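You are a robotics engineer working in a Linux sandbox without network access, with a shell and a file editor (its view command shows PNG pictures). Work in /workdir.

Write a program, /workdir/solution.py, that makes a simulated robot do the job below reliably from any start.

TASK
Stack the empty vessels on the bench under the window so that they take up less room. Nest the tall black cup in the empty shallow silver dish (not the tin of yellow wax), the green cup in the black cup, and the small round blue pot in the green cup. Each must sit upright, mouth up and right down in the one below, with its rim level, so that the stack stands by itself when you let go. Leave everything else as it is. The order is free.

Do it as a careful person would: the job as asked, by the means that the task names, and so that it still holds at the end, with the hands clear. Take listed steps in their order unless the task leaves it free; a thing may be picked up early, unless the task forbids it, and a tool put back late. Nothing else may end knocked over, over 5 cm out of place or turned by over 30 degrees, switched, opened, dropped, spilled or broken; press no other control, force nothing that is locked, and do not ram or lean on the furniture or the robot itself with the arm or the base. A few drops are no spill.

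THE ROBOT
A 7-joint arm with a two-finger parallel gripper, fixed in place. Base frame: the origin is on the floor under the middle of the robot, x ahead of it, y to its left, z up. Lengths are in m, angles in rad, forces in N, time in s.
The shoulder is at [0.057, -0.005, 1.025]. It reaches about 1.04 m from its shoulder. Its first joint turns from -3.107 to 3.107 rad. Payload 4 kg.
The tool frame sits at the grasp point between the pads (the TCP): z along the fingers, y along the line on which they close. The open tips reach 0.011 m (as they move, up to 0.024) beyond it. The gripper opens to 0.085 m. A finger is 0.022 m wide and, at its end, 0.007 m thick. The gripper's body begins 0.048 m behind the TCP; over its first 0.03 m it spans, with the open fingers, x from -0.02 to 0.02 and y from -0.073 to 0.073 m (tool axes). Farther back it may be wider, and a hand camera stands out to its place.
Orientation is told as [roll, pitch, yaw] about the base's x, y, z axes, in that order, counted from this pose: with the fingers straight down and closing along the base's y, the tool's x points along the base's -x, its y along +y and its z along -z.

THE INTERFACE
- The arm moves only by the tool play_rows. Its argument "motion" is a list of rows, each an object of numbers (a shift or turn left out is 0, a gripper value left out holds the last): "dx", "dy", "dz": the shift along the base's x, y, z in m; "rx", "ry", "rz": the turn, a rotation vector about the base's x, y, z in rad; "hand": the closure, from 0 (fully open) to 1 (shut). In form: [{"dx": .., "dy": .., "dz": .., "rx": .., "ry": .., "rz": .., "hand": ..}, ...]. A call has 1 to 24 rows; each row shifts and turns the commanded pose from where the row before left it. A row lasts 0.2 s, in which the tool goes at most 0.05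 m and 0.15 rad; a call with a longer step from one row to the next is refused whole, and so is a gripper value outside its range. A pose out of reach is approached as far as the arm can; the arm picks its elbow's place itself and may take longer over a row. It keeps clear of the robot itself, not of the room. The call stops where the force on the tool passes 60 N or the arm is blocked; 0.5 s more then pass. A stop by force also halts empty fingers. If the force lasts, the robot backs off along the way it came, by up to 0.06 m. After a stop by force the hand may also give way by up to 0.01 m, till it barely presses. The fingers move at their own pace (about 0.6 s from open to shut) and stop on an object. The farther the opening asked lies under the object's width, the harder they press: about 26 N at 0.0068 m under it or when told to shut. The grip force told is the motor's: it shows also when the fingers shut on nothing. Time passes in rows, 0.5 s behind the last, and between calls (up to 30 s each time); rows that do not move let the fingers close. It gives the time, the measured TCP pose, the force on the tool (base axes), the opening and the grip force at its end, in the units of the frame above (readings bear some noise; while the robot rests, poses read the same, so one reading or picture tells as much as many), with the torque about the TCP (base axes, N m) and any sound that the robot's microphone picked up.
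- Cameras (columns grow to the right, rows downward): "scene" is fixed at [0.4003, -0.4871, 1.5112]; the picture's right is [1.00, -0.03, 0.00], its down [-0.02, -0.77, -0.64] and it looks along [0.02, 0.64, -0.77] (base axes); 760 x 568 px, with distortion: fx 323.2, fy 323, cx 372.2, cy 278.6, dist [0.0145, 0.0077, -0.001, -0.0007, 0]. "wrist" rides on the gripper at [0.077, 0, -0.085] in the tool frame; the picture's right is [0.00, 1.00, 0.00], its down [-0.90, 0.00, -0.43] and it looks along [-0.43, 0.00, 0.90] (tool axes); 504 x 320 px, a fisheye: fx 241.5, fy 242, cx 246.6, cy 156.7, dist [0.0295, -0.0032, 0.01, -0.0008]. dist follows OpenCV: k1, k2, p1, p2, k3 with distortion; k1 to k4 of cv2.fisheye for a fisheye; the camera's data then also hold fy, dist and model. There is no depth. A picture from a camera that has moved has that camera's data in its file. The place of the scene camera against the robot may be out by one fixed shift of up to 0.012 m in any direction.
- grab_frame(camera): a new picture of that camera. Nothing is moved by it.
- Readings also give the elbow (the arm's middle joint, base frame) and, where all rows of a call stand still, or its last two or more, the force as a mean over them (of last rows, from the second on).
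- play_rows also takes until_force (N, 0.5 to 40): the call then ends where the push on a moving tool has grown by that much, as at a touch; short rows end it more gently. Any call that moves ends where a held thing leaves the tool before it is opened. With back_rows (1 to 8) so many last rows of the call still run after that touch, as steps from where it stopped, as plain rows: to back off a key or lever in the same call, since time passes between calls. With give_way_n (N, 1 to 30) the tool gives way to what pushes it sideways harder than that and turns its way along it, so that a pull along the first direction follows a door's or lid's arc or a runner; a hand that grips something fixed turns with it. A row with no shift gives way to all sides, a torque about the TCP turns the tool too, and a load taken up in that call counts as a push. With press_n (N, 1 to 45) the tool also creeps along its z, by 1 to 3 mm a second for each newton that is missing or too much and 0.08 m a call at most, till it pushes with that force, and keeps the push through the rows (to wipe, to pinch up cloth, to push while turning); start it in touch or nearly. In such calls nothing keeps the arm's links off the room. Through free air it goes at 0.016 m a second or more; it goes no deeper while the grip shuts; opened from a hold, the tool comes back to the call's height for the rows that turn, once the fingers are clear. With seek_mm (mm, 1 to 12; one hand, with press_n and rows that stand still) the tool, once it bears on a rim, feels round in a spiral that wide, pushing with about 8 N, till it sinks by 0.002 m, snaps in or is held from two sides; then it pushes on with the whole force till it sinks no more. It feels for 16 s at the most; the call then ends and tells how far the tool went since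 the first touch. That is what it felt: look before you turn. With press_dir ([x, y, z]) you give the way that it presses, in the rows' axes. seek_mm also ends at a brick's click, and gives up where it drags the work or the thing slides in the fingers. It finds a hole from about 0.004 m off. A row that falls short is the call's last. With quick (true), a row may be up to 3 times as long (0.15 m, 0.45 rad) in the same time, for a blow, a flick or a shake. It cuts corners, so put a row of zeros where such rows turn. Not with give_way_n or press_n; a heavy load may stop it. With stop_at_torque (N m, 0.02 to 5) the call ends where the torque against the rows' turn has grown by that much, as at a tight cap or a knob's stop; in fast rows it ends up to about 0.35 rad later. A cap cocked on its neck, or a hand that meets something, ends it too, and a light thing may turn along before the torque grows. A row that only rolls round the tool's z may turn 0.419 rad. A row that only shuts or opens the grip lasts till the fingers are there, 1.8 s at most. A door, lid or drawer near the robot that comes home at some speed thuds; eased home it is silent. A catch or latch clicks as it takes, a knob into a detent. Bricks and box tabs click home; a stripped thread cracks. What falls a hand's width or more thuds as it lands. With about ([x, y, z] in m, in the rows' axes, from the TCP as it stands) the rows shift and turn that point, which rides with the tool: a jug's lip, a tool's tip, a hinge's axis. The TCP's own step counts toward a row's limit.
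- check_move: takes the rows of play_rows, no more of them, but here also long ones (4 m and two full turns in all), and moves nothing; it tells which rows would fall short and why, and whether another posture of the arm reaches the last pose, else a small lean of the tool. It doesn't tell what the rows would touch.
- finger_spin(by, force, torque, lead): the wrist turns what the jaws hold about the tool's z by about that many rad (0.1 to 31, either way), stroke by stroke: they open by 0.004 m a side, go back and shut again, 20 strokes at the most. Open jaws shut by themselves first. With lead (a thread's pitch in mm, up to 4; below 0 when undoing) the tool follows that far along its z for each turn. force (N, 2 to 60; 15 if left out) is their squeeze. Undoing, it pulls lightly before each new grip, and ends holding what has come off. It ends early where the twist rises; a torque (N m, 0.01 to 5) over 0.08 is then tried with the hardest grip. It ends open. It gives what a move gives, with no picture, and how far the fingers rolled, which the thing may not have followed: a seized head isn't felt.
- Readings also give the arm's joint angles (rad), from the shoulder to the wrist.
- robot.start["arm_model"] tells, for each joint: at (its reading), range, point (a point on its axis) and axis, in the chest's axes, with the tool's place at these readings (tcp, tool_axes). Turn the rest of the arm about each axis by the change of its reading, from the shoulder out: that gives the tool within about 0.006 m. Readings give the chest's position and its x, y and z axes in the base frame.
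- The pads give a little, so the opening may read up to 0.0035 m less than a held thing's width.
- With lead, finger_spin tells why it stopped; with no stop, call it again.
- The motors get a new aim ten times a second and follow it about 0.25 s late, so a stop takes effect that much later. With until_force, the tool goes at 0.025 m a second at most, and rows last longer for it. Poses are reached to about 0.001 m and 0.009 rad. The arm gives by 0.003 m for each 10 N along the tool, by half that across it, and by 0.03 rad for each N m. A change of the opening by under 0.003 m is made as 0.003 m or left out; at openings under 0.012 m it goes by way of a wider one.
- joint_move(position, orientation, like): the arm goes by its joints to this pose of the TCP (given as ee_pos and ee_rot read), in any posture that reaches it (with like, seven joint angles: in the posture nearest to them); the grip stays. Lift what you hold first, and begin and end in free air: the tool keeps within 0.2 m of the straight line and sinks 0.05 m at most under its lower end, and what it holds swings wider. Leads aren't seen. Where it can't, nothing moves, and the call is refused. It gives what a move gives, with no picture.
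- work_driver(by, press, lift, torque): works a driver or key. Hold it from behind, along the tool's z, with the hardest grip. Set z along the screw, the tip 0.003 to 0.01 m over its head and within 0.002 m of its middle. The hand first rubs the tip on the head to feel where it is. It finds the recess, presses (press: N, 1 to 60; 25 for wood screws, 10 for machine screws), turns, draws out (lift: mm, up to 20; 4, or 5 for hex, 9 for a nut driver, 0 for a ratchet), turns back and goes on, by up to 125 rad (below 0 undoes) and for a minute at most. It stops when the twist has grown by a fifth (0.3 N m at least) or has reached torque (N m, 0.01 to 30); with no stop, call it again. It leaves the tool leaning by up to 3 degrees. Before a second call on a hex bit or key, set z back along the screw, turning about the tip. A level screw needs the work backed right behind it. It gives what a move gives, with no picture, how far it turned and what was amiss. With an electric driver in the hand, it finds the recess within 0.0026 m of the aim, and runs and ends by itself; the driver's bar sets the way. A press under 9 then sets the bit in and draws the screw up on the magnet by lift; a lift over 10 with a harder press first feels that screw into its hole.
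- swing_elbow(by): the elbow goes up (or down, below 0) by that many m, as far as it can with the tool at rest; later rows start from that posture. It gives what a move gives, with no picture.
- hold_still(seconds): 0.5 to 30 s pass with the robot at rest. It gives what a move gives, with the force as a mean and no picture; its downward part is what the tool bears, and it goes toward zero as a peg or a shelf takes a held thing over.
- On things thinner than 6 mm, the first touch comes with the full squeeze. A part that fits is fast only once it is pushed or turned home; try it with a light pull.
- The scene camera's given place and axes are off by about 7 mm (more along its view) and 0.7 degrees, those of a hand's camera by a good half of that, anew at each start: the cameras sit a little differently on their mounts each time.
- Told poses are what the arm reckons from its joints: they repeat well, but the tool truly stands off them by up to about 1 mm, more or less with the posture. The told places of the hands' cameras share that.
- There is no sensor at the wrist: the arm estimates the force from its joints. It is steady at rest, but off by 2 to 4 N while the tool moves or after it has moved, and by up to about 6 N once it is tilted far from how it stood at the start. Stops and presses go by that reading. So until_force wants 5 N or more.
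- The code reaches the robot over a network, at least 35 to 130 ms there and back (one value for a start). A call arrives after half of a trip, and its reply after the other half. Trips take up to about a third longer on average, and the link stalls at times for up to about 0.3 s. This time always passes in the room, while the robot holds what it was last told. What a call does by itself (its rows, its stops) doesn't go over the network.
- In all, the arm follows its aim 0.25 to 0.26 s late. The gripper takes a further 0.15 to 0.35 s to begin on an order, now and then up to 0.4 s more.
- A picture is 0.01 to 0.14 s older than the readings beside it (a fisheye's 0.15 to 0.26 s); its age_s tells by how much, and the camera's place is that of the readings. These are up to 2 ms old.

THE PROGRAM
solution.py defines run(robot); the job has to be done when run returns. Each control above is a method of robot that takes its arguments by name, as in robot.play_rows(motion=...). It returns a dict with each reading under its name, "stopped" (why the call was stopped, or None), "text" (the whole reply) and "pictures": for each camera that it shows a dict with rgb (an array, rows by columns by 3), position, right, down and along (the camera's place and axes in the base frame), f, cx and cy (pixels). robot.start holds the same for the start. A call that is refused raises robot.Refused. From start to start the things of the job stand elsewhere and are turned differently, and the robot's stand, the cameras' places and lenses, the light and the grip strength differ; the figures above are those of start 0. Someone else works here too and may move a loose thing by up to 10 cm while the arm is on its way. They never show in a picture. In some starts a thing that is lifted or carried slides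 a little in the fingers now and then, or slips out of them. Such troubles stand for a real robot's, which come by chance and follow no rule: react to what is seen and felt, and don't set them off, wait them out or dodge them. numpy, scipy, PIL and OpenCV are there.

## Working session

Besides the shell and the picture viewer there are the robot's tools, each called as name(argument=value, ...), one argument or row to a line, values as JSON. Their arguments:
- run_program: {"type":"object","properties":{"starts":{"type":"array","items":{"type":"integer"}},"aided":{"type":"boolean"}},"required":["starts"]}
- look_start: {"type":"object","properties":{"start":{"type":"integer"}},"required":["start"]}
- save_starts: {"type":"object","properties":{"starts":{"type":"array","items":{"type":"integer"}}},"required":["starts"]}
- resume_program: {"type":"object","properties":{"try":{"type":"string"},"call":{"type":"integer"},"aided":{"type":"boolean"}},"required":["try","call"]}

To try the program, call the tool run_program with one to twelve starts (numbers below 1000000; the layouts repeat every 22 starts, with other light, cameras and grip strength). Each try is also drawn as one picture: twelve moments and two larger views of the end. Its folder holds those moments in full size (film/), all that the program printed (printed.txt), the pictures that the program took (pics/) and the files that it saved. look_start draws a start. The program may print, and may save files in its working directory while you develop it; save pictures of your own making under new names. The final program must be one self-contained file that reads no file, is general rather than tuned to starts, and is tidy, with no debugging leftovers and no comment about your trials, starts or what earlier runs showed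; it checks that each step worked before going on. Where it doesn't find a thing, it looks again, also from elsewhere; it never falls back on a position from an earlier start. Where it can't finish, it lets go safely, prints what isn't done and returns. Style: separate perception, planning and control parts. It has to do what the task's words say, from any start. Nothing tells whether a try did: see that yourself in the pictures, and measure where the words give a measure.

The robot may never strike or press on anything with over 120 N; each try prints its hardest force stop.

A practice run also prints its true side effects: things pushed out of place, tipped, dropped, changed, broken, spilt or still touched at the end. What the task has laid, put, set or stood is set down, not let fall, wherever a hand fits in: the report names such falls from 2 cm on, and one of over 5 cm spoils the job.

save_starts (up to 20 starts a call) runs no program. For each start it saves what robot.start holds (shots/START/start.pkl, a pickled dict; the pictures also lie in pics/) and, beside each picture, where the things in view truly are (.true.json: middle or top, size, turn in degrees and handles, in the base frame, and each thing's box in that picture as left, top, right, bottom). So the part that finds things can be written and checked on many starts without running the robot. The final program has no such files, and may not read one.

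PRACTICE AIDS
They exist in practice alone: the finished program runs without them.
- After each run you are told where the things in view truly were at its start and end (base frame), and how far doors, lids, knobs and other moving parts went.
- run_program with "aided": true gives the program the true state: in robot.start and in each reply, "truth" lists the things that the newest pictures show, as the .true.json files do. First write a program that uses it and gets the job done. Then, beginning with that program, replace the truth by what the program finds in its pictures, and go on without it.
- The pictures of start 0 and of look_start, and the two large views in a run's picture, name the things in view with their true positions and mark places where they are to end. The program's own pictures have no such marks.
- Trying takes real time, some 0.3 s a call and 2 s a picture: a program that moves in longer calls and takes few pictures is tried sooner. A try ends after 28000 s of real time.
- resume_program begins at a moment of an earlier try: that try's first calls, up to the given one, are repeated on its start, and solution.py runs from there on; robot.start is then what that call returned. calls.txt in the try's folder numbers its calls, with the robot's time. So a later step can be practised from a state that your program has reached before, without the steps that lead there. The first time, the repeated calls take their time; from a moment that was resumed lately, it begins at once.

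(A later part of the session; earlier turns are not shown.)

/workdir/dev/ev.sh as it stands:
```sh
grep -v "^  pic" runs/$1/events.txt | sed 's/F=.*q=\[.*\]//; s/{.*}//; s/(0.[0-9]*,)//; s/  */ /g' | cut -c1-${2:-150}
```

run_program(
  starts=[120,122,114,117],
  aided=true,
)

```text
start 120: the program ran to its end; ended at 334 s after 261 calls; force stops 0; side effects: none; picture: runs/052_start120/film.png
truly, at the start (base frame, m): mixing cup middle [0.301, 0.399, 0.955], turned -160.0 degrees; hard oil dish middle [0.392, 0.247, 0.918], turned 17.0 degrees; plaster cup middle [0.469, 0.115, 0.945], turned -122.0 degrees; back box middle [0.542, -0.086, 0.923], turned 158.0 degrees
truly, at the end (base frame, m): mixing cup middle [0.395, 0.243, 0.959], turned -51.0 degrees; hard oil dish middle [0.393, 0.245, 0.918], turned 18.0 degrees; plaster cup middle [0.396, 0.244, 0.969], turned 0.0 degrees; back box middle [0.395, 0.246, 0.951], turned -160.0 degrees; oil brush middle [0.552, 0.283, 0.908], turned -41.0 degrees; wax sponge middle [0.707, 0.127, 0.916]; mixer paddle middle [0.233, 0.587, 1.172], turned to 0.0 degrees (shut 0.0, open 360.0); filler mixer speed dial middle [0.352, 0.595, 0.98], turned to 0.0 degrees (shut 0.0, open 150.0)
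truly, parts that move: mixer paddle turns from 0 (shut) to 360 (open) degrees: 0 at the start, 0 to 0 on the way, 0 at the end; filler mixer head slides from 0 (shut) to 170 (open) mm: 0 at the start, 0 to 0 on the way, 0 at the end; filler mixer speed dial turns from 0 (shut) to 150 (open) degrees: 0 at the start, 0 to 0 on the way, 0 at the end; glass cleaner spray trigger turns from 0 (shut) to 20 (open) degrees: -0 at the start, -0 to -0 on the way, -0 at the end
Trying again: the arm fell short.
    lying black 8 views 0.67 tilt 85 dir 28 err [ 1. 13.  0.]
    lying black 1 views 0.90 tilt 85 dir 27 err [-1.  5.  0.]
  take_home cost 0.0 pitch -0.54 wrist -0.38
  check would fall short: row 5, 6, 7, 8 (row 5: joint 6 at its end (1 is at the shoulder); short 
  -> False [ 0.035  0.015 -0.005] 85
  roll -> True [0.267 0.385 1.01 ] 0
Trying again: the black cup does not go into the silver dish.
Trying again: the black cup does not go into the silver dish.
LAID green dir 297 [0.49  0.072 0.992] 84
Trying again: test.
    lying green 8 views 0.79 tilt 84 dir 308 err [5. 7. 1.]
    lying green 1 views 0.92 tilt 84 dir 307 err [6. 4. 1.]
  take_home cost 0.0 pitch -0.52 wrist -0.96
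  check every row is in reach
  -> True [-0.003 -0.003  0.   ] 0
Trying again: the fingers met the rim of the green cup.
Done: the black cup in the silver dish.
Done: the green cup in the black cup.
Done: the blue pot in the green cup.
t 334.3 pics 79

start 122: the program ran to its end; ended at 278 s after 194 calls; force stops 0; side effects: none; picture: runs/052_start122/film.png
truly, at the start (base frame, m): mixing cup middle [0.306, 0.388, 0.955], turned 80.0 degrees; hard oil dish middle [0.395, 0.225, 0.918], turned 21.0 degrees; plaster cup middle [0.547, 0.13, 0.945], turned 30.0 degrees; back box middle [0.692, 0.058, 0.923], turned 147.0 degrees
truly, at the end (base frame, m): mixing cup middle [0.396, 0.223, 0.959], turned -175.0 degrees; hard oil dish middle [0.395, 0.225, 0.918], turned 21.0 degrees; plaster cup middle [0.395, 0.224, 0.969], turned 108.0 degrees; back box middle [0.393, 0.224, 0.951], turned 161.0 degrees; oil brush middle [0.587, 0.318, 0.908], turned -41.0 degrees; wax sponge middle [0.742, 0.163, 0.916]
truly, parts that move: mixer paddle turns from 0 (shut) to 360 (open) degrees: 0 at the start, 0 to 0 on the way, 0 at the end; filler mixer head slides from 0 (shut) to 170 (open) mm: 0 at the start, 0 to 0 on the way, 0 at the end; filler mixer speed dial turns from 0 (shut) to 150 (open) degrees: 0 at the start, 0 to 0 on the way, 0 at the end; glass cleaner spray trigger turns from 0 (shut) to 20 (open) degrees: -0 at the start, -0 to -0 on the way, -0 at the end
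LAID black dir 269 [0.309 0.363 1.005] 85
Trying again: test.
    lying black 8 views 0.69 tilt 85 dir 320 err [-0. -0.  0.]
    lying black 1 views 0.82 tilt 85 dir 320 err [ 0. -0.  0.]
  take_home cost 0.0 pitch -0.54 wrist -1.53
  check every row is in reach
  -> True [ 0.003 -0.002  0.   ] 0
LAID green dir 278 [0.613 0.112 0.992] 84
Trying again: test.
    lying green 8 views 0.76 tilt 84 dir 296 err [2. 6. 1.]
    lying green 1 views 0.87 tilt 84 dir 295 err [-2.  1.  1.]
  take_home cost 0.0 pitch -0.52 wrist -1.25
  check every row is in reach
  -> True [ 0.001 -0.001  0.   ] 0
Done: the black cup in the silver dish.
Done: the green cup in the black cup.
Done: the blue pot in the green cup.
t 278.4 pics 60

start 114: the program ran to its end; ended at 311 s after 209 calls; force stops 0; side effects: none; picture: runs/052_start114/film.png
truly, at the start (base frame, m): mixing cup middle [0.061, 0.641, 0.955], turned 131.0 degrees; hard oil dish middle [0.354, 0.329, 0.918], turned 165.0 degrees; plaster cup middle [0.503, 0.243, 0.945], turned -47.0 degrees; back box middle [0.576, 0.071, 0.923], turned 60.0 degrees
truly, at the end (base frame, m): mixing cup middle [0.356, 0.328, 0.959], turned 70.0 degrees; hard oil dish middle [0.354, 0.329, 0.918], turned 165.0 degrees; plaster cup middle [0.356, 0.329, 0.969], turned 70.0 degrees; back box middle [0.355, 0.328, 0.951], turned 45.0 degrees; mixer paddle middle [0.339, 0.622, 1.172], turned to 0.0 degrees (shut 0.0, open 360.0); oil brush middle [0.658, 0.318, 0.908], turned -41.0 degrees
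truly, parts that move: mixer paddle turns from 0 (shut) to 360 (open) degrees: 0 at the start, 0 to 0 on the way, 0 at the end; filler mixer head slides from 0 (shut) to 170 (open) mm: 0 at the start, 0 to 0 on the way, 0 at the end; filler mixer speed dial turns from 0 (shut) to 150 (open) degrees: 0 at the start, 0 to 0 on the way, 0 at the end; paint shaker timer dial turns from 0 (shut) to 120 (open) degrees: 0 at the start, 0 to 0 on the way, 0 at the end; paint shaker stop button slides from 0 (shut) to 3 (open) mm: -0 at the start, -0 to -0 on the way, -0 at the end; paint shaker start button slides from 0 (shut) to 3 (open) mm: -0 at the start, -0 to -0 on the way, -0 at the end; paint shaker door turns from 0 (shut) to 110 (open) degrees: 0 at the start, 0 to 0 on the way, 0 at the end; glass cleaner spray trigger turns from 0 (shut) to 20 (open) degrees: -0 at the start, -0 to -0 on the way, -0 at the end
LAID black dir 328 [0.083 0.589 1.005] 85
Trying again: test.
    lying black 8 views 0.70 tilt 85 dir 302 err [-2.  7.  0.]
    lying black 1 views 0.89 tilt 85 dir 305 err [-2.  0.  0.]
  take_home cost 0.0 pitch -0.54 wrist -2.51
  check every row is in reach
  -> True [ 0.001 -0.003  0.   ] 0
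LAID green dir 229 [0.504 0.207 0.992] 84
Trying again: test.
    lying green 8 views 0.83 tilt 84 dir 255 err [1. 4. 1.]
    lying green 1 views 0.91 tilt 84 dir 253 err [-2.  3.  1.]
  take_home cost 0.0 pitch -0.52 wrist -2.32
  check every row is in reach
  -> True [ 0.041 -0.03   0.   ] 0
Trying again: the blue pot slid to the finger tips.
Done: the black cup in the silver dish.
Done: the green cup in the black cup.
Done: the blue pot in the green cup.
t 311.0 pics 65

start 117: the program ran to its end; ended at 226 s after 148 calls; force stops 0; side effects: beaker tipped; picture: runs/052_start117/film.png
truly, at the start (base frame, m): mixing cup middle [0.375, 0.405, 0.955], turned 110.0 degrees; hard oil dish middle [0.371, 0.023, 0.918], turned -172.0 degrees; plaster cup middle [0.343, -0.259, 0.945], turned 110.0 degrees; back box middle [0.39, -0.418, 0.923], turned -94.0 degrees; mixer paddle middle [0.58, 0.25, 1.172], turned to 0.0 degrees (shut 0.0, open 360.0); oil brush middle [0.59, -0.19, 0.908], turned -86.0 degrees; filler mixer head middle [0.609, 0.25, 1.394], slid to 0.0 (shut 0.0, open 0.17); filler mixer speed dial middle [0.67, 0.172, 0.98], turned to 0.0 degrees (shut 0.0, open 150.0)
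truly, at the end (base frame, m): mixing cup middle [0.478, 0.47, 0.95], turned -158.0 degrees; hard oil dish middle [0.371, 0.023, 0.918], turned -172.0 degrees; plaster cup middle [0.343, -0.259, 0.945], turned 110.0 degrees; back box middle [0.39, -0.418, 0.923], turned -94.0 degrees; oil brush middle [0.59, -0.19, 0.908], turned -86.0 degrees
truly, parts that move: mixer paddle turns from 0 (shut) to 360 (open) degrees: 0 at the start, 0 to 0 on the way, 0 at the end; filler mixer head slides from 0 (shut) to 170 (open) mm: 0 at the start, 0 to 0 on the way, 0 at the end; filler mixer speed dial turns from 0 (shut) to 150 (open) degrees: 0 at the start, 0 to 0 on the way, 0 at the end; paint shaker timer dial turns from 0 (shut) to 120 (open) degrees: 0 at the start, 0 to 0 on the way, 0 at the end; paint shaker stop button slides from 0 (shut) to 3 (open) mm: -0 at the start, -0 to -0 on the way, -0 at the end; paint shaker start button slides from 0 (shut) to 3 (open) mm: -0 at the start, -0 to -0 on the way, -0 at the end; paint shaker door turns from 0 (shut) to 110 (open) degrees: 0 at the start, 0 to 0 on the way, 0 at the end
LAID black dir 151 [0.478 0.47  1.005] 85
Trying again: test.
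    lying black 8 views 0.76 tilt 85 dir 97 err [1. 2. 0.]
    lying black 1 views 0.70 tilt 85 dir 98 err [ 3. -2.  0.]
  take_home cost 178.8 pitch 0.54 wrist -2.36
  -> False [ 0.104  0.069 -0.005] 85
  roll -> False [0.478 0.47  1.005] 85
    lying black 8 views 0.21 tilt 85 dir 187 err [-172. -737.    0.]
    lying black 8 views 0.23 tilt 85 dir 188 err [-170. -737.    0.]
Stopping: can't make out the black cup.
Not done: the black cup in the silver dish.
Not done: the green cup in the black cup.
Not done: the blue pot in the green cup.
t 226.3 pics 61
```

```bash
cd /workdir && sh dev/ev.sh 052_start120 150 | awk '/^pick/{c++} c==2||c==3' | sed 's/green.*//' | head -75
```

```text
pick ['black'] truth silver[0.392 0.247 0.936]/0 black[0.267 0.385 1.01 ]/0 
 play_rows t=107.4 p=[0.3268, 0.3829, 1.0642] r=[0.087, -0.002, 1.417] gap=0.03 gf=0.0 
 spot_rim black [0.27 0.3909 1.01 ] 0.83 err=[3. 5.9 0. ] tilt=0
 fit_rim black [0.2702 0.3919 1.01 ] 0.00 () err=[3.2 6.9 0. ] tilt=0
 spot_rim black [0.2712 0.3929 1.01 ] 0.84 err=[4.2 7.9 0. ] tilt=0
 play_rows t=108.3 p=[0.3253, 0.3841, 1.0462] r=[0.087, -0.004, 1.419] gap=0.03 gf=0.1 
 play_rows t=110.1 p=[0.3215, 0.3841, 1.0129] r=[0.081, 0.003, 1.419] gap=0.03 gf=0.1 
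 play_rows t=111.3 p=[0.3218, 0.3832, 1.0147] r=[0.082, 0.005, 1.422] gap=0.0053 gf=24.2 
 play_rows t=112.2 p=[0.3212, 0.3848, 1.0326] r=[0.084, 0.0, 1.419] gap=0.0053 gf=24.2 
 spot_rim black [0.2706 0.4006 1.028 ] 0.79 err=[ 0.6 9.6 -2. ] tilt=2
 fit_rim black [0.2706 0.3998 1.028 ] 0.00 () err=[ 0.6 8.8 -2. ] tilt=2
place ['silver'] truth silver[0.392 0.247 0.936]/0 black[0.27 0.391 1.03 ]/2 
 play_rows t=115.3 p=[0.4388, 0.2116, 1.0725] r=[0.079, -0.004, 0.974] gap=0.0053 gf=24.6 
 spot_rim black [0.4106 0.2479 1.0677] 0.84 err=[15.6 7.9 -1.3] tilt=2
 fit_rim black [0.3996 0.2486 1.0669] 0.00 () err=[ 4.6 8.6 -2.1] tilt=2
 spot_rim silver [0.3986 0.2494 0.936 ] 0.81 err=[6.6 2.4 0. ] tilt=0
 fit_rim silver [0.3974 0.2514 0.936 ] 0.00 () err=[5.4 4.4 0. ] tilt=0
 play_rows t=116.2 p=[0.4372, 0.2133, 1.0723] r=[0.087, 0.003, 0.974] gap=0.0053 gf=24.4 
 play_rows t=118.2 p=[0.437, 0.213, 1.048] r=[0.083, 0.004, 0.975] gap=0.0053 gf=23.8 stopped in row 5: the force on the tool changed by as much as wa
 play_rows t=119.2 p=[0.4376, 0.2121, 1.0727] r=[0.091, 0.002, 0.985] gap=0.0053 gf=23.7 
 play_rows t=120.0 p=[0.437, 0.2128, 1.0735] r=[0.087, -0.007, 0.984] gap=0.0053 gf=23.6 
 spot_rim black [0.4064 0.2504 1.0683] 0.84 err=[13.4 9.4 -2.7] tilt=2
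 fit_rim black [0.3968 0.2493 1.0687] 0.00 () err=[ 3.8 8.3 -2.3] tilt=2
 spot_rim silver [0.3979 0.2473 0.936 ] 0.87 err=[5.9 0.3 0. ] tilt=0
 fit_rim silver [0.3965 0.2511 0.936 ] 0.00 () err=[4.5 4.1 0. ] tilt=0
 play_rows t=120.9 p=[0.4372, 0.2143, 1.0726] r=[0.082, 0.002, 0.979] gap=0.0053 gf=24.0 
 play_rows t=122.8 p=[0.4379, 0.2136, 1.0479] r=[0.082, 0.002, 0.979] gap=0.0053 gf=23.7 stopped in row 5: the force on the tool changed by as much as
 play_rows t=124.5 p=[0.4374, 0.2141, 1.0721] r=[0.089, -0.002, 0.988] gap=0.0053 gf=24.0 
 play_rows t=125.3 p=[0.4372, 0.2132, 1.0733] r=[0.082, 0.0, 0.981] gap=0.0053 gf=24.4 
 spot_rim black [0.4021 0.2508 1.0682] 0.84 err=[ 9.1 9.8 -2.8] tilt=3
 fit_rim black [0.3961 0.25 1.0674] 0.00 () err=[ 3.1 9. -3.6] tilt=3
 spot_rim silver [0.3971 0.2461 0.936 ] 0.84 err=[ 5.1 -0.9 0. ] tilt=0
 fit_rim silver [0.3985 0.2495 0.936 ] 0.00 () err=[6.5 2.5 0. ] tilt=0
 play_rows t=127.0 p=[0.4387, 0.2135, 1.0735] r=[0.082, 0.0, 0.981] gap=0.0053 gf=23.7 
 play_rows t=129.0 p=[0.4393, 0.2135, 1.0478] r=[0.089, -0.002, 0.989] gap=0.0053 gf=24.4 stopped in row 5: the force on the tool changed by as much a
 play_rows t=130.0 p=[0.4392, 0.2132, 1.0733] r=[0.08, 0.002, 0.981] gap=0.0053 gf=23.6 
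recover [] truth silver[0.392 0.247 0.936]/0 black[0.395 0.241 1.071]/3 
set_down [] truth silver[0.392 0.247 0.936]/0 black[0.395 0.241 1.071]/3 
 play_rows t=132.4 p=[0.3219, 0.3846, 1.0343] r=[0.089, 0.003, 1.422] gap=0.0053 gf=23.6 
 play_rows t=134.2 p=[0.3221, 0.3832, 1.0147] r=[0.089, 0.003, 1.422] gap=0.0053 gf=23.8 stopped in row 4: the force on the tool changed by as much as
let_go ['black'] truth silver[0.392 0.247 0.936]/0 black[0.27 0.389 1.012]/3 
 play_rows t=135.6 p=[0.3221, 0.3831, 1.0146] r=[0.082, -0.004, 1.422] gap=0.0149 gf=0.0 
 play_rows t=137.2 p=[0.3215, 0.3834, 1.1009] r=[0.082, -0.004, 1.422] gap=0.0149 gf=0.0 
inspect ['silver'] truth silver[0.392 0.247 0.936]/0 black[0.27 0.387 1.01 ]/0 
 play_rows t=139.7 p=[0.4486, 0.2356, 1.0793] r=[0.005, 0.002, 1.277] gap=0.03 gf=0.0 
 spot_rim silver [0.3977 0.2517 0.936 ] 0.91 err=[5.7 4.7 0. ] tilt=0
 fit_rim silver [0.3961 0.2497 0.936 ] 0.00 () err=[4.1 2.7 0. ] tilt=0
 spot_rim silver [0.3979 0.2515 0.936 ] 0.91 err=[5.9 4.5 0. ] tilt=0
inspect ['black'] truth silver[0.392 0.247 0.936]/0 black[0.27 0.387 1.01 ]/0 
 play_rows t=142.3 p=[0.3219, 0.3908, 1.1196] r=[0.08, 0.0, 1.433] gap=0.03 gf=0.0 
 spot_rim black [0.2742 0.3939 1.01 ] 0.91 err=[4.2 6.9 0. ] tilt=0
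 fit_rim black [0.2742 0.3923 1.01 ] 0.00 () err=[4.2 5.3 0. ] tilt=0
 spot_rim black [0.2732 0.3933 1.01 ] 0.91 err=[3.2 6.3 0. ] tilt=0
pick ['black'] truth silver[0.392 0.247 0.936]/0 black[0.27 0.387 1.01 ]/0 
 play_rows t=144.2 p=[0.3297, 0.3843, 1.064] r=[0.091, 0.0, 1.416] gap=0.03 gf=0.0 
 spot_rim black [0.2732 0.3933 1.01 ] 0.82 err=[3.2 6.3 0. ] tilt=0
 fit_rim black [0.2728 0.3933 1.01 ] 0.00 () err=[2.8 6.3 0. ] tilt=0
 spot_rim black [0.2738 0.3943 1.01 ] 0.84 err=[3.8 7.3 0. ] tilt=0
 play_rows t=145.2 p=[0.3267, 0.3841, 1.0466] r=[0.079, 0.0, 1.408] gap=0.03 gf=0.0 
 play_rows t=147.0 p=[0.3248, 0.385, 1.0138] r=[0.087, 0.002, 1.41] gap=0.03 gf=0.1 
 play_rows t=148.3 p=[0.3257, 0.3845, 1.0147] r=[0.087, 0.002, 1.412] gap=0.0036 gf=22.2 
 play_rows t=149.3 p=[0.3237, 0.3859, 1.0332] r=[0.087, 0.002, 1.41] gap=0.0036 gf=21.8 
 spot_rim black [0.2738 0.4018 1.0285] 0.82 err=[ 1.8 8.8 -1.5] tilt=3
 fit_rim black [0.2734 0.4023 1.0285] 0.00 () err=[ 1.4 9.3 -1.5] tilt=3
place ['silver'] truth silver[0.392 0.247 0.936]/0 black[0.272 0.393 1.03 ]/3 
 play_rows t=151.8 p=[0.4359, 0.2134, 1.0725] r=[0.087, -0.005, 0.988] gap=0.0036 gf=21.5 
 spot_rim black [0.4078 0.2499 1.0679] 0.84 err=[15.8 7.9 -1.1] tilt=2
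 fit_rim black [0.3967 0.2499 1.0675] 0.00 () err=[ 4.7 7.9 -1.5] tilt=2
 spot_rim silver [0.3979 0.2475 0.936 ] 0.85 err=[5.9 0.5 0. ] tilt=0
 fit_rim silver [0.3997 0.2499 0.936 ] 0.00 () err=[7.7 2.9 0. ] tilt=0
 play_rows t=152.6 p=[0.4366, 0.2134, 1.0723] r=[0.087, 0.002, 0.981] gap=0.0036 gf=21.9 
 play_rows t=154.6 p=[0.437, 0.2142, 1.0471] r=[0.085, 0.002, 0.988] gap=0.0036 gf=21.9 stopped in row 5: the force on the tool changed by as much as 
 play_rows t=155.8 p=[0.4366, 0.2127, 1.0732] r=[0.086, 0.0, 0.986] gap=0.0036 gf=21.6 
 play_rows t=156.6 p=[0.4375, 0.2132, 1.0723] r=[0.084, 0.0, 0.977] gap=0.0036 gf=21.5 
 spot_rim black [0.4097 0.2511 1.0671] 0.84 err=[16.7 9.1 -1.9] tilt=3
```

```bash
cd /workdir && sh dev/ev.sh 044_start102 150 | awk '/^pick/{c++} c==2' | sed 's/green.*//' | head -48; grep -l "does not go into" runs/*/printed.txt
```

```text
pick ['black'] truth silver[0.574 0.01 0.936]/0 black[0.449 0.152 1.021]/16 
 play_rows t=80.5 p=[0.3991, 0.1033, 1.0637] r=[-0.077, 0.002, 2.419] gap=0.03 gf=0.1 
 spot_rim black [0.4359 0.1549 1.01 ] 0.67 err=[-13.1 2.9 -11. ] tilt=16
 fit_rim black [0.4362 0.154 1.016 ] 0.00 () err=[-12.8 2. -5. ] tilt=16
 spot_rim black [0.4352 0.151 1.016 ] 0.70 err=[-13.8 -1. -5. ] tilt=16
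 play_rows t=81.3 p=[0.4003, 0.1129, 1.0454] r=[-0.087, 0.002, 2.417] gap=0.03 gf=0.1 
 play_rows t=83.1 p=[0.4014, 0.1145, 1.0137] r=[-0.089, 0.002, 2.417] gap=0.03 gf=0.0 
 play_rows t=84.4 p=[0.403, 0.1154, 1.0173] r=[-0.108, 0.004, 2.421] gap=0.0076 gf=37.9 
 play_rows t=85.5 p=[0.4001, 0.1137, 1.0304] r=[-0.059, -0.007, 2.424] gap=0.0056 gf=36.9 
 spot_rim black [0.4358 0.1412 1.0206] 0.61 err=[-6.2 -4.8 -6.4] tilt=13
 fit_rim black [0.4455 0.1368 1.0202] 0.00 () err=[ 3.5 -9.2 -6.8] tilt=13
place ['silver'] truth silver[0.574 0.01 0.936]/0 black[0.442 0.146 1.027]/13 
 play_rows t=88.2 p=[0.534, -0.0214, 1.0762] r=[-0.089, 0.0, 2.667] gap=0.0056 gf=35.8 
 spot_rim black [0.5617 0.0131 1.0676] 0.53 err=[-3.3 -7.9 -4.4] tilt=10
 fit_rim black [0.5607 0.0351 1.0532] 0.00 () err=[ -4.3 14.1 -18.8] tilt=10
 spot_rim silver [0.5762 0.0044 0.936 ] 0.72 err=[ 2.2 -5.6 0. ] tilt=0
 fit_rim silver [0.5768 0.0038 0.936 ] 0.00 () err=[ 2.8 -6.2 0. ] tilt=0
 play_rows t=89.2 p=[0.5503, -0.0525, 1.0769] r=[-0.087, 0.0, 2.676] gap=0.0052 gf=35.4 
 play_rows t=91.1 p=[0.5506, -0.0525, 1.0535] r=[-0.087, 0.002, 2.676] gap=0.0052 gf=35.4 stopped in row 5: the force on the tool changed by as much a
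 play_rows t=92.2 p=[0.5508, -0.0522, 1.0761] r=[-0.082, -0.005, 2.676] gap=0.0052 gf=35.9 
 play_rows t=93.0 p=[0.5497, -0.0533, 1.0914] r=[-0.084, 0.002, 2.66] gap=0.0052 gf=36.3 
 spot_rim black [0.5758 0.0019 1.0681] 0.90 err=[ -4.2 11.9 -17.9] tilt=8
 fit_rim black [0.5759 0.0032 1.0673] 0.00 () err=[ -4.1 13.2 -18.7] tilt=8
 spot_rim silver [ 5.826e-01 -4.000e-04 9.360e-01] 0.84 err=[ 8.6 -10.4 0. ] tilt=0
 fit_rim silver [ 0.581 -0.0018 0.936 ] 0.00 () err=[ 7. -11.8 0. ] tilt=0
 play_rows t=93.8 p=[0.5553, -0.0579, 1.0908] r=[-0.084, 0.0, 2.66] gap=0.0052 gf=35.6 
 play_rows t=96.3 p=[0.5548, -0.0582, 1.0543] r=[-0.084, 0.002, 2.66] gap=0.0052 gf=35.4 stopped in row 7: the force on the tool changed by as much as
 play_rows t=97.4 p=[0.554, -0.058, 1.0921] r=[-0.084, 0.002, 2.662] gap=0.0052 gf=35.5 
 play_rows t=98.2 p=[0.5551, -0.0581, 1.0915] r=[-0.091, -0.004, 2.642] gap=0.0052 gf=35.6 
 spot_rim black [ 0.5832 -0.0029 1.0678] 0.89 err=[ -1.8 12.1 -19.2] tilt=7
 fit_rim black [ 0.5823 -0.002 1.0686] 0.00 () err=[ -2.7 13. -18.4] tilt=7
 spot_rim silver [ 0.5868 -0.004 0.936 ] 0.85 err=[ 12.8 -14. 0. ] tilt=0
 fit_rim silver [ 0.5864 -0.0056 0.936 ] 0.00 () err=[ 12.4 -15.6 0. ] tilt=0
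 play_rows t=99.0 p=[0.5595, -0.0615, 1.0918] r=[-0.08, 0.002, 2.653] gap=0.0052 gf=35.1 
 play_rows t=101.5 p=[0.5591, -0.0615, 1.0544] r=[-0.08, 0.0, 2.651] gap=0.0052 gf=35.9 stopped in row 6: the force on the tool changed by as much as 
 play_rows t=102.7 p=[0.559, -0.0615, 1.0915] r=[-0.091, 0.002, 2.644] gap=0.0052 gf=35.5 
recover [] truth silver[0.574 0.01 0.936]/0 black[ 0.59 -0.018 1.087]/7 
set_down [] truth silver[0.574 0.01 0.936]/0 black[ 0.59 -0.018 1.087]/7 
 play_rows t=105.4 p=[0.4021, 0.115, 1.0339] r=[-0.084, -0.005, 2.419] gap=0.0052 gf=35.7 
 play_rows t=106.6 p=[0.4015, 0.1143, 1.0298] r=[-0.089, 0.0, 2.417] gap=0.0052 gf=35.4 stopped in row 2: the force on the tool changed by as much as 
let_go ['black'] truth silver[0.574 0.01 0.936]/0 black[0.442 0.15 1.026]/7 
 play_rows t=107.7 p=[0.4025, 0.1142, 1.0297] r=[-0.089, 0.0, 2.417] gap=0.0149 gf=0.3 
 play_rows t=109.1 p=[0.4017, 0.1143, 1.1002] r=[-0.091, 0.002, 2.417] gap=0.0149 gf=0.0 
inspect ['silver'] truth silver[0.574 0.01 0.936]/0 black[0.438 0.142 1.019]/14 
 play_rows t=113.0 p=[0.6045, -0.0563, 1.0797] r=[0.009, -0.002, 0.344] gap=0.03 gf=0.0 
 spot_rim silver [0.5742 0.0102 0.936 ] 0.92 err=[0.2 0.2 0. ] tilt=0
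 fit_rim silver [0.5726 0.0106 0.936 ] 0.00 () err=[-1.4 0.6 0. ] tilt=0
 spot_rim silver [0.5744 0.0104 0.936 ] 0.92 err=[0.4 0.4 0. ] tilt=0
runs/012_start54/printed.txt
runs/012_start55/printed.txt
runs/035_start58/printed.txt
runs/035_start60/printed.txt
runs/042_start109/printed.txt
runs/044_start102/printed.txt
runs/052_start120/printed.txt
```

```bash
cd /workdir && wc -l dev/main.py dev/main_v4.py && sed -n 1,420p dev/main.py
```

```text
  1183 dev/main.py
  1016 dev/main_v4.py
  2199 total
"""Nest the black cup in the silver dish, the green cup in the black cup and the blue pot in the green cup.

Each vessel is found by its round rim and its colour, pinched by the wall, carried low, lowered into the one
below until the arm feels it arrive, let go, and then looked at again to see that it sits there. A vessel that
was moved or has slipped is looked for anew, and a cup that has fallen on its side is stood up again.
Lengths are in m and angles in rad, in the robot's base frame unless tool axes are named.
"""
import contextlib
import itertools
import math
from collections import namedtuple
from dataclasses import dataclass, replace

import cv2
import numpy as np
from scipy import ndimage
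from scipy.signal import fftconvolve
from scipy.spatial.transform import Rotation

UP = np.array([0.0, 0.0, 1.0])
SHOULDER = np.array([0.057, -0.005, 1.025])
BENCH_Z = 0.9
FINGER_TIP = 0.024      # how far the nearly shut fingers reach beyond the TCP


@dataclass(frozen=True)
class Vessel:
    label: str
    colour: str
    coloured: float         # the share of its mouth that shows this colour even in sunlight, or with the pot in it
    height: float
    radius: float           # outside, at the rim
    wall: float
    taper: float = 0.0      # the radius lost for each m below the rim
    bite: float = 0.0       # how far below the rim the finger tips take the wall
    seat: float = 0.0       # the height of its foot over the bench when it is right down in the stack
    play: float = 0.0       # how much higher than that the fingers may have to let it go
    aside: float = 0.0      # how far off the middle it goes in, to leave room for the outer finger
    release: float = 0.015  # the opening that lets it go
    lugs: bool = False      # two screw lugs face each other inside the rim
    twist: float = 0.0      # the turn that frees it where it hangs up in the one below, neither being quite round

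    @property
    def foot_radius(self):
        return self.radius - self.taper * self.height

    @property
    def standing(self):
        """The height of its rim while it stands on the bench."""
        return BENCH_Z + self.height

    @property
    def nested(self):
        """The height of its rim in the stack."""
        return self.standing + self.seat

    @property
    def lying(self):
        """The height of its middle while it lies on its side."""
        return BENCH_Z + (self.radius + self.foot_radius) / 2


DISH = Vessel("silver dish", "silver", coloured=0.85, height=0.036, radius=0.0542, wall=0.001)
BLACK = Vessel("black cup", "black", coloured=0.55, height=0.110, radius=0.055, wall=0.003, taper=0.085,
               bite=0.020, seat=0.004, play=0.010)
GREEN = Vessel("green cup", "green", coloured=0.3, height=0.090, radius=0.052, wall=0.003, taper=0.1,
               bite=0.015, seat=0.024, play=0.022, twist=0.165)
BLUE = Vessel("blue pot", "blue", coloured=0.45, height=0.045, radius=0.033, wall=0.003,
              bite=0.012, seat=0.0285, play=0.022, aside=0.005, release=0.010, lugs=True)
VESSELS = (DISH, BLACK, GREEN, BLUE)    # from the bottom of the stack to its top


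def heading(angle):
    return np.stack([np.cos(angle), np.sin(angle), np.zeros_like(angle)], -1)


def bearing(point):
    """The direction of a point as seen from the shoulder."""
    return math.atan2(point[1] - SHOULDER[1], point[0] - SHOULDER[0])


def apart(a, b):
    """The level distance between points."""
    return np.linalg.norm(np.asarray(a)[..., :2] - np.asarray(b)[..., :2], axis=-1)


def at_height(points, z):
    points = np.asarray(points)[..., :2]
    return np.concatenate([points, np.full(points.shape[:-1] + (1,), z)], -1)


def ramp(value, zero, one):
    return np.clip((value - zero) / (one - zero), 0.0, 1.0)


# ------------------------------------------------------------------------------------------ perception

CELL = 0.002                                    # of the level maps on which rims are searched
AREA = ((-0.15, -0.75), (0.95, 0.85))           # the corners of what the arm can reach
SPOKES = heading(np.linspace(0, 2 * math.pi, 120, endpoint=False))
SQUARE = SPOKES[1::3, :2] / np.abs(SPOKES[1::3]).max(1, keepdims=True)
PROFILE_STEP = 0.00025
PROFILE = np.arange(-48, 49) * PROFILE_STEP     # offsets across a rim
COLUMN = SHOULDER - np.linspace(0.025, 0.265, 25)[:, None, None] * UP + 0.02 * SPOKES[::15]    # the robot's own

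Fallen = namedtuple("Fallen", "score rim middle direction tilt")    # the direction is the one its mouth leans to


class View:
    """A picture with its camera: tells the colour at points of the room, and which of them it shows."""

    def __init__(self, picture, hand=None, height_error=0.0):
        self.rgb = cv2.GaussianBlur(np.asarray(picture["rgb"], np.float32), (0, 0), 0.7)
        self.origin = np.array(picture["position"], float) - height_error * UP
        u, _, v = np.linalg.svd(np.array([picture[k] for k in ("right", "down", "along")], float))
        self.axes = u @ v
        self.focal = np.array([picture["f"], picture.get("fy", picture["f"])])
        self.middle = np.array([picture["cx"], picture["cy"]])
        self.dist = np.array(picture.get("dist", [0.0] * 5), float)
        self.fisheye = picture.get("model") == "fisheye"
        self.hand = hand        # (TCP, tool axes, opening) if the fingers are in the picture
        self.held = None        # (vessel, rim centre) if they hold one
        self.cast = np.ones(3)  # the tint that it gives to white

    def locate(self, points):
        pixels, shown = self._project(points)
        rows, columns = self.rgb.shape[:2]
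        shown &= (pixels > 1).all(-1) & (pixels < [columns - 2, rows - 2]).all(-1)
        if self.hand:
            shown &= ~self._behind_fingers(points - self.origin)
        if self.held:
            shown &= ~self._behind_held(points - self.origin)
        return pixels, shown

    def sample(self, points):
        pixels, shown = self.locate(points)
        return cv2.remap(self.rgb, pixels.astype(np.float32), None, cv2.INTER_LINEAR), shown

    def read(self, image, points):
        """Like sample, for a great many points and from a map of the picture; also gives their pixels."""
        pixels, shown = self.locate(points)
        columns, rows = np.moveaxis(np.rint(pixels * shown[..., None]).astype(int), -1, 0)
        return image[rows, columns] * shown, shown, pixels

    def colour_cast(self):
        """The tint that the robot's white column has in this picture."""
        image, shown = self.sample(COLUMN)
        white = image[shown & (image.max(-1) < 245) & (image.min(-1) > 60)]
        return np.median(white / white.mean(1, keepdims=True), 0) if len(white) > 10 else np.ones(3)

    def _project(self, points):
        x, y, z = np.moveaxis((points - self.origin) @ self.axes.T, -1, 0)
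        across = np.hypot(x, y) + 1e-9
        angle, k = np.arctan2(across, z), self.dist
        if self.fisheye:
            gain = angle * np.polyval([k[3], k[2], k[1], k[0], 1], angle ** 2) / across
            u, v = x * gain, y * gain
        else:
            a, b = x / np.maximum(z, 1e-3), y / np.maximum(z, 1e-3)
            square = a * a + b * b
            gain = np.polyval([k[4], k[1], k[0], 1], square)
            u = a * gain + 2 * k[2] * a * b + k[3] * (square + 2 * a * a)
            v = b * gain + 2 * k[3] * a * b + k[2] * (square + 2 * b * b)
        return np.stack([u, v], -1) * self.focal + self.middle, angle < 1.08

    def _behind_fingers(self, rays):
        """Tests the rays against the outline of the fingers and their links, on the plane of their sides."""
        tcp, axes, opening = self.hand
        eye, rays = (self.origin - tcp) @ axes, rays @ axes
        length = (0.011 - eye[0]) / np.minimum(rays[..., 0], -1e-6)
        y = np.abs(eye[1] + length * rays[..., 1]) - opening / 2
        z = eye[2] + length * rays[..., 2]
        fingers = (z < 0.029) & (y > -0.006) & (y < 0.020)
        links = (z < -0.014) & (y < 0.027 - 0.6 * z)
        return fingers | links

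    def _behind_held(self, rays):
        vessel, rim = self.held
        hidden = np.zeros(rays.shape[:-1], bool)
        for depth in np.linspace(0, vessel.height, 6):
            crossing = self.origin + rays * (rim[2] - depth - self.origin[2]) / rays[..., 2:]
            hidden |= apart(crossing, rim) < vessel.radius - vessel.taper * depth + 0.003
        return hidden


def likeness(image, cast, colour, pale=0.0):
    """How well each pixel has the named colour, from 0 to 1; with pale up to 1, also where sunlight bleaches it."""
    image = np.minimum(image / cast, 255 / cast.max())
    r, g, b = np.moveaxis(image, -1, 0)
    level = image.max(-1) + 20
    if colour == "red":
        return ramp((r - g) / level, 0.1, 0.18) * ramp((g - b) / np.maximum(r - g, 1), 0.6, 0.35)
    green = ramp((g - np.maximum(r, b) - 4) / level + 0.06 * pale, 0.02, 0.1)
    if colour == "green":
        return green
    blue = ramp((b - g) / level + 0.05 * pale, 0.08, 0.18) * ramp((b - r) / level + 0.05 * pale, 0.2, 0.35)
    if colour == "blue":
        return blue
    plain, warmth = (1 - green) * (1 - blue), (r - b) / level
    if colour == "black":
        dark = np.maximum(ramp(level, 130, 85) * ramp(warmth, 0.4, 0.25), ramp(level, 80, 60))
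        return plain * np.maximum(dark, pale * ramp(level, 275, 235) * ramp(warmth, 0.26, 0.12))
    return plain * ramp(level, 75, 105) * ramp(warmth, 0.14, 0.06)


def level_grid(low, high, cell=CELL):
    return np.stack(np.meshgrid(np.arange(low[0], high[0], cell), np.arange(low[1], high[1], cell)), -1)


def rim_map(view, vessel, grid, z, least_shown=0.8, by_colour=True):
    """Scores each cell, up to 1, as the centre of the vessel's rim at the height z.

    The score is the share of the rim along which edges run with it, lowered where the mouth has another
    colour and where less than least_shown of the rim is in view.
    """
    image, shown = view.sample(at_height(grid, z))
    shown = ndimage.binary_erosion(shown).astype(np.float32)
    gx, gy = (cv2.Sobel(image, cv2.CV_32F, *order, scale=1 / 8) for order in ((1, 0), (0, 1)))
    xx, yy, xy = (cv2.GaussianBlur(g.mean(-1) * shown, (0, 0), 0.7) for g in (gx * gx, gy * gy, gx * gy))
    weight = shown / (xx + yy + 4.0)

    size = int(vessel.radius / CELL) + 4
    x, y = np.meshgrid(*[np.arange(-size, size + 1) * CELL] * 2)
    radius, angle = np.hypot(x, y), np.arctan2(y, x)
    ring = np.exp(-0.5 * ((radius - vessel.radius + vessel.wall / 2) / 0.0015) ** 2)
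    ring /= ring.sum()
    score = (fftconvolve((xx - yy) * weight, ring * np.cos(2 * angle), "same")
             + fftconvolve(2 * xy * weight, ring * np.sin(2 * angle), "same"))
    score /= np.maximum(fftconvolve(shown, ring, "same"), least_shown)
    if by_colour:
        mouth = (radius < 0.9 * vessel.radius).astype(np.float32)
        coloured = fftconvolve(likeness(image, view.cast, vessel.colour) * shown, mouth, "same")
        score *= ramp(coloured / np.maximum(fftconvolve(shown, mouth, "same"), 10) / vessel.coloured, 0.35, 1.0)
    return score


def peak(scores, grid, z):
    cell = np.unravel_index(np.argmax(scores), scores.shape)
    return float(scores[cell]), at_height(grid[cell], z)


def spot_rim(view, vessel, near, within, **options):
    """The best (score, centre) for a rim at the height of a point and within a distance of it."""
    margin = within + vessel.radius + 0.012
    grid = level_grid(near[:2] - margin, near[:2] + margin)
    scores = rim_map(view, vessel, grid, near[2], **options)
    return peak(np.where(apart(grid, near) <= within, scores, -1.0), grid, near[2])


def best_rims(views, hints, grid, worth, least):
    """The best rim over a least score for each vessel; hints, by vessel and height, weigh in."""
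    best = {}
    for view, ((vessel, z), hint) in itertools.product(views, hints.items()):
        scores = rim_map(view, vessel, grid, z) * worth
        rating, rim = peak(np.where(scores > least, scores + 0.4 * hint, 0), grid, z)
        if rating > best.get(vessel, (0,))[0]:
            best[vessel] = rating, rim
    return {vessel: rim for vessel, (_, rim) in best.items()}


def fit_rim(view, vessel, centre, unknowns=3):
    """The centre of the level rim that best fits the edges in the picture; the unknowns are x, y and the height."""
    centre = np.array(centre, float)
    spokes, half_wall = np.arange(len(SPOKES)), round(vessel.wall / 2 / PROFILE_STEP)
    trials = np.array(list(itertools.product(range(-4, 5), repeat=unknowns)))
    for step in (0.0012, 0.0008, 0.0004, 0.0002):
        points = centre + (vessel.radius - vessel.wall / 2) * SPOKES
        image, shown = view.sample(points[:, None] + PROFILE[:, None] * SPOKES[:, None])
        edges = np.linalg.norm(np.gradient(image, axis=1), axis=-1) * shown
        if vessel is GREEN:     # once nested, its rim lies right beside the black one
            edges *= 0.1 + 0.9 * np.roll(likeness(image, view.cast, vessel.colour), 5, 1)
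        edges = np.sqrt(edges / (edges.max(1, keepdims=True) + 0.5))
        edges = ndimage.gaussian_filter1d(edges, max(step / PROFILE_STEP / 2, 1), axis=1)

        # The rim's inner edge is the clearer one on the camera's side, its outer edge on the far side.
        rays = points - view.origin
        facing = ((SPOKES - vessel.taper * UP) * rays).sum(1, keepdims=True) < 0
        inner, outer = np.roll(edges, half_wall, 1), np.roll(edges, -half_wall, 1)
        match = np.where(facing, inner + 0.6 * outer, outer + 0.6 * inner)

        # How each unknown moves the centre, and with it the rim along each spoke; height is along the line of sight.
        moves = np.array([(1, 0, 0), (0, 1, 0), 2 * (centre - view.origin) / (centre - view.origin)[2]])[:unknowns]
        effects = moves @ SPOKES.T - np.outer(moves[:, 2], (rays * SPOKES).sum(1) / rays[:, 2])
        index = np.clip((step * trials @ effects - PROFILE[0]) / PROFILE_STEP, 0, len(PROFILE) - 1.01)
        whole, part = index.astype(int), index % 1
        scores = (match[spokes, whole] * (1 - part) + match[spokes, whole + 1] * part).sum(1)
        centre += step * trials[np.argmax(scores)] @ moves
    return centre


def lug_direction(view, vessel, centre):
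    """The direction of the line through the two white lugs inside a rim."""
    radii = vessel.radius - np.linspace(0.0045, 0.0085, 9)
    image, shown = view.sample(centre + radii[:, None] * SPOKES[:, None])
    white = image.min(-1).mean(1)
    spots = (white - ndimage.grey_opening(white, 9, mode="wrap")) * shown.all(1)
    x, y, _ = SPOKES[np.argmax(spots.reshape(2, -1).sum(0))]
    return math.atan2(y, x)


def outline_scores(views, vessel, centres, outline, blur, pale):
    """Scores guesses much as rim_map does; outline gives each one's points, from its centre, for an eye's place."""
    along = outline_shown = coloured = inside_shown = 0
    for view in views:
        slopes = cv2.Sobel(view.rgb, cv2.CV_32F, 1, 0) + 1j * cv2.Sobel(view.rgb, cv2.CV_32F, 0, 1)
        edges = ndimage.gaussian_filter((slopes ** 2).mean(-1) / ((np.abs(slopes) ** 2).mean(-1) + 256), blur)
        points = outline(view.origin)
        found, shown, pixels = view.read(edges, centres[:, None] + points)
        tangents = (np.roll(pixels, 1, 1) - np.roll(pixels, -1, 1)) @ [1, 1j]
        along -= (found * np.exp(-2j * np.angle(tangents))).real.mean(1)
        outline_shown += shown.mean(1)
        colour = likeness(view.rgb, view.cast, vessel.colour, pale)
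        found, shown, _ = view.read(colour, centres[:, None] + 0.6 * points[:, ::3])
        coloured += found.sum(1)
        inside_shown += shown.sum(1)
    return along / np.maximum(outline_shown, 0.7 * min(len(views), 3)) * ramp(coloured / (inside_shown + 1), 0.3, 0.8)


def best_guess(score, guesses, step):
    """The best (score, guess): ever fewer of a great many, none of them alike, are bettered by ever finer steps."""
    random, tries = np.random.default_rng(0), len(guesses) // 5
    for blur, share in ((4.0, 10), (3.0, 30), (2.2, 100), (1.6, 300), (1.2, 1000), (1.0, 3000), (0.9, tries)):
        scores = score(guesses, blur)
        ranked = guesses[np.argsort(-scores)]
        _, unlike = np.unique(np.floor(ranked / np.multiply(12, step)), axis=0, return_index=True)
        guesses = np.resize(ranked[np.sort(unlike)[:math.ceil(tries / share)]], (tries, len(step)))
        guesses += blur * random.normal(0, step, guesses.shape)
    return scores.max(), ranked[0]


def spot_leaning(views, vessel, stack):
    """The rim, in several pictures at once, of the vessel as it may lean in, on or against the top of the stack."""
    def score(guesses, blur):
        turns = Rotation.from_rotvec(at_height(guesses[:, 3:], 0.0)).as_matrix()
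        spokes = (vessel.radius - vessel.wall / 2) * SPOKES[::5] @ turns.transpose(0, 2, 1)
        return outline_scores(views, vessel, guesses[:, :3], lambda eye: spokes, blur, pale=0.5)

    way, out, z, tilt = np.random.default_rng(1).uniform(
        [0, -0.02, vessel.standing - 0.02, 0], [2 * math.pi, 0.16, stack[2] + vessel.height + 0.01, 1.0], (150000, 4)).T
    guesses = np.column_stack([(stack + out[:, None] * heading(way))[:, :2], z,
                               tilt[:, None] * heading(way + math.pi / 2)[:, :2]])
    best, (*rim, x, y) = best_guess(score, guesses, step=(0.001, 0.001, 0.001, 0.025, 0.025))
    middle = rim - Rotation.from_rotvec([x, y, 0]).apply(vessel.height / 2 * UP)
    return Fallen(best, np.array(rim), middle, math.atan2(-x, y), math.hypot(x, y))


def outlines_on_side(vessel, directions, eyes):
    """The outlines of a vessel that lies in these directions, as seen from eyes; all places are from its middle."""
    along = heading(directions)
    axes = np.stack([along + vessel.taper * UP, heading(directions + math.pi / 2), UP - vessel.taper * along], 1)
    x, y, z = (axes @ eyes[..., None]).transpose(1, 0, 2)
    girth = (vessel.radius + vessel.foot_radius) / 2
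    in_sight = np.arccos(np.minimum((girth + vessel.taper * x) / np.hypot(y, z), 1))    # half the wall's visible arc
    lengthwise, around = SQUARE.T * [[vessel.height / 2], [1]]
    end_in_sight = lengthwise * (x - lengthwise) > 0
    angles = np.arctan2(z, y) + np.where(end_in_sight, math.pi + around * (in_sight - math.pi), around * in_sight)
    radii = girth + vessel.taper * lengthwise
    return np.stack(np.broadcast_arrays(lengthwise, radii * np.cos(angles), radii * np.sin(angles)), -1) @ axes


def spot_lying(views, vessel, near, within):
    """The vessel's outline, in several pictures at once, as it may lie on its side near a point."""
    def score(guesses, blur):
        middles = guesses[:, :3]
        scores = outline_scores(views, vessel, middles,
                                lambda eye: outlines_on_side(vessel, guesses[:, 3], eye - middles), blur, pale=1.0)
        return scores * (np.abs(middles[:, 2] - vessel.lying) < 0.012)

    spread = np.random.default_rng(1).uniform(-1, 1, (25000, 4)) * [within, within, 0.005, math.pi]
    guesses = np.append(at_height(near, vessel.lying), 0) + spread
    best, guess = best_guess(score, guesses, step=(0.001, 0.001, 0.001, 0.025))
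    middle, direction = at_height(guess, vessel.lying), guess[3]
    rim = middle + vessel.height / 2 * (heading(direction) + vessel.taper * UP)
    return Fallen(best, rim, middle, direction, math.pi / 2 - vessel.taper)


class MixerMap:
    """Where the mixer's red base plate lies. Its column, paddle, head and handle all stand over it."""

    CELL, PLATE_Z, INSET = 0.01, BENCH_Z + 0.02, 0.045

    def __init__(self):
        self.grid = level_grid(*AREA, self.CELL)
        self.red, self.seen = np.zeros((2,) + self.grid.shape[:2])
        self.outside = np.ones(self.grid.shape[:2])

    def add(self, view):
        image, shown = view.sample(at_height(self.grid, self.PLATE_Z))
        self.red += likeness(image, view.cast, "red") * shown
        self.seen += shown
        red = ndimage.binary_opening(self.red > 0.3 * self.seen, np.ones((4, 4)))
        labels, count = ndimage.label(red)
        plate = np.zeros(red.shape, np.uint8)
        for label in range(1, count + 1):
            cells = np.argwhere(labels == label)[:, ::-1]
            if len(cells) * self.CELL ** 2 > 0.008:
                cv2.fillConvexPoly(plate, cv2.convexHull(cells.astype(np.int32)), 1)
        if plate.any():
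            self.outside = self.CELL * (ndimage.distance_transform_edt(1 - plate)
                                        - ndimage.distance_transform_edt(plate))

    def distance(self, points):
        """The level distance of points from the mixer's tall parts."""
        cells = (points[:, :2] - AREA[0]) / self.CELL
        return ndimage.map_coordinates(self.outside, cells.T[::-1], order=1, mode="nearest") + self.INSET


# -------------------------------------------------------------------------------------------- planning

FINGERS_DOWN = np.diag([-1.0, 1.0, -1.0])
RING, RING_Z = 0.31, 1.22       # the arc round the shoulder, clear of the bench's things, for looking round
BEARINGS = (-0.9, 1.5)          # that arc's ends
FREE_BEARING = 1.15             # beyond it the arm is too near the robot's body to change its posture
CLUTTER_Z = BENCH_Z + 0.02      # the top of the flat things that lie about
WRIST_REACH = 0.72              # from the shoulder to the last of the hand's spheres
WRIST_ANGLES = np.linspace(-2.8, -0.5, 24)      # of the last joint; they keep the camera away from the mixer
SLANTS = (0.7, 0.95)            # how far the fingers may slant along a wall that they pinch: rather, and at most
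SAFE_SIDE = -1.2                # a vessel that slips falls towards the fingers: this way, from straight out,
                                # lies the free bench rather than its edge or the stack
HAND_SPHERES = np.array([       # x, y, z in tool axes, and radius: fingers, links, body, cameras, wrist
```

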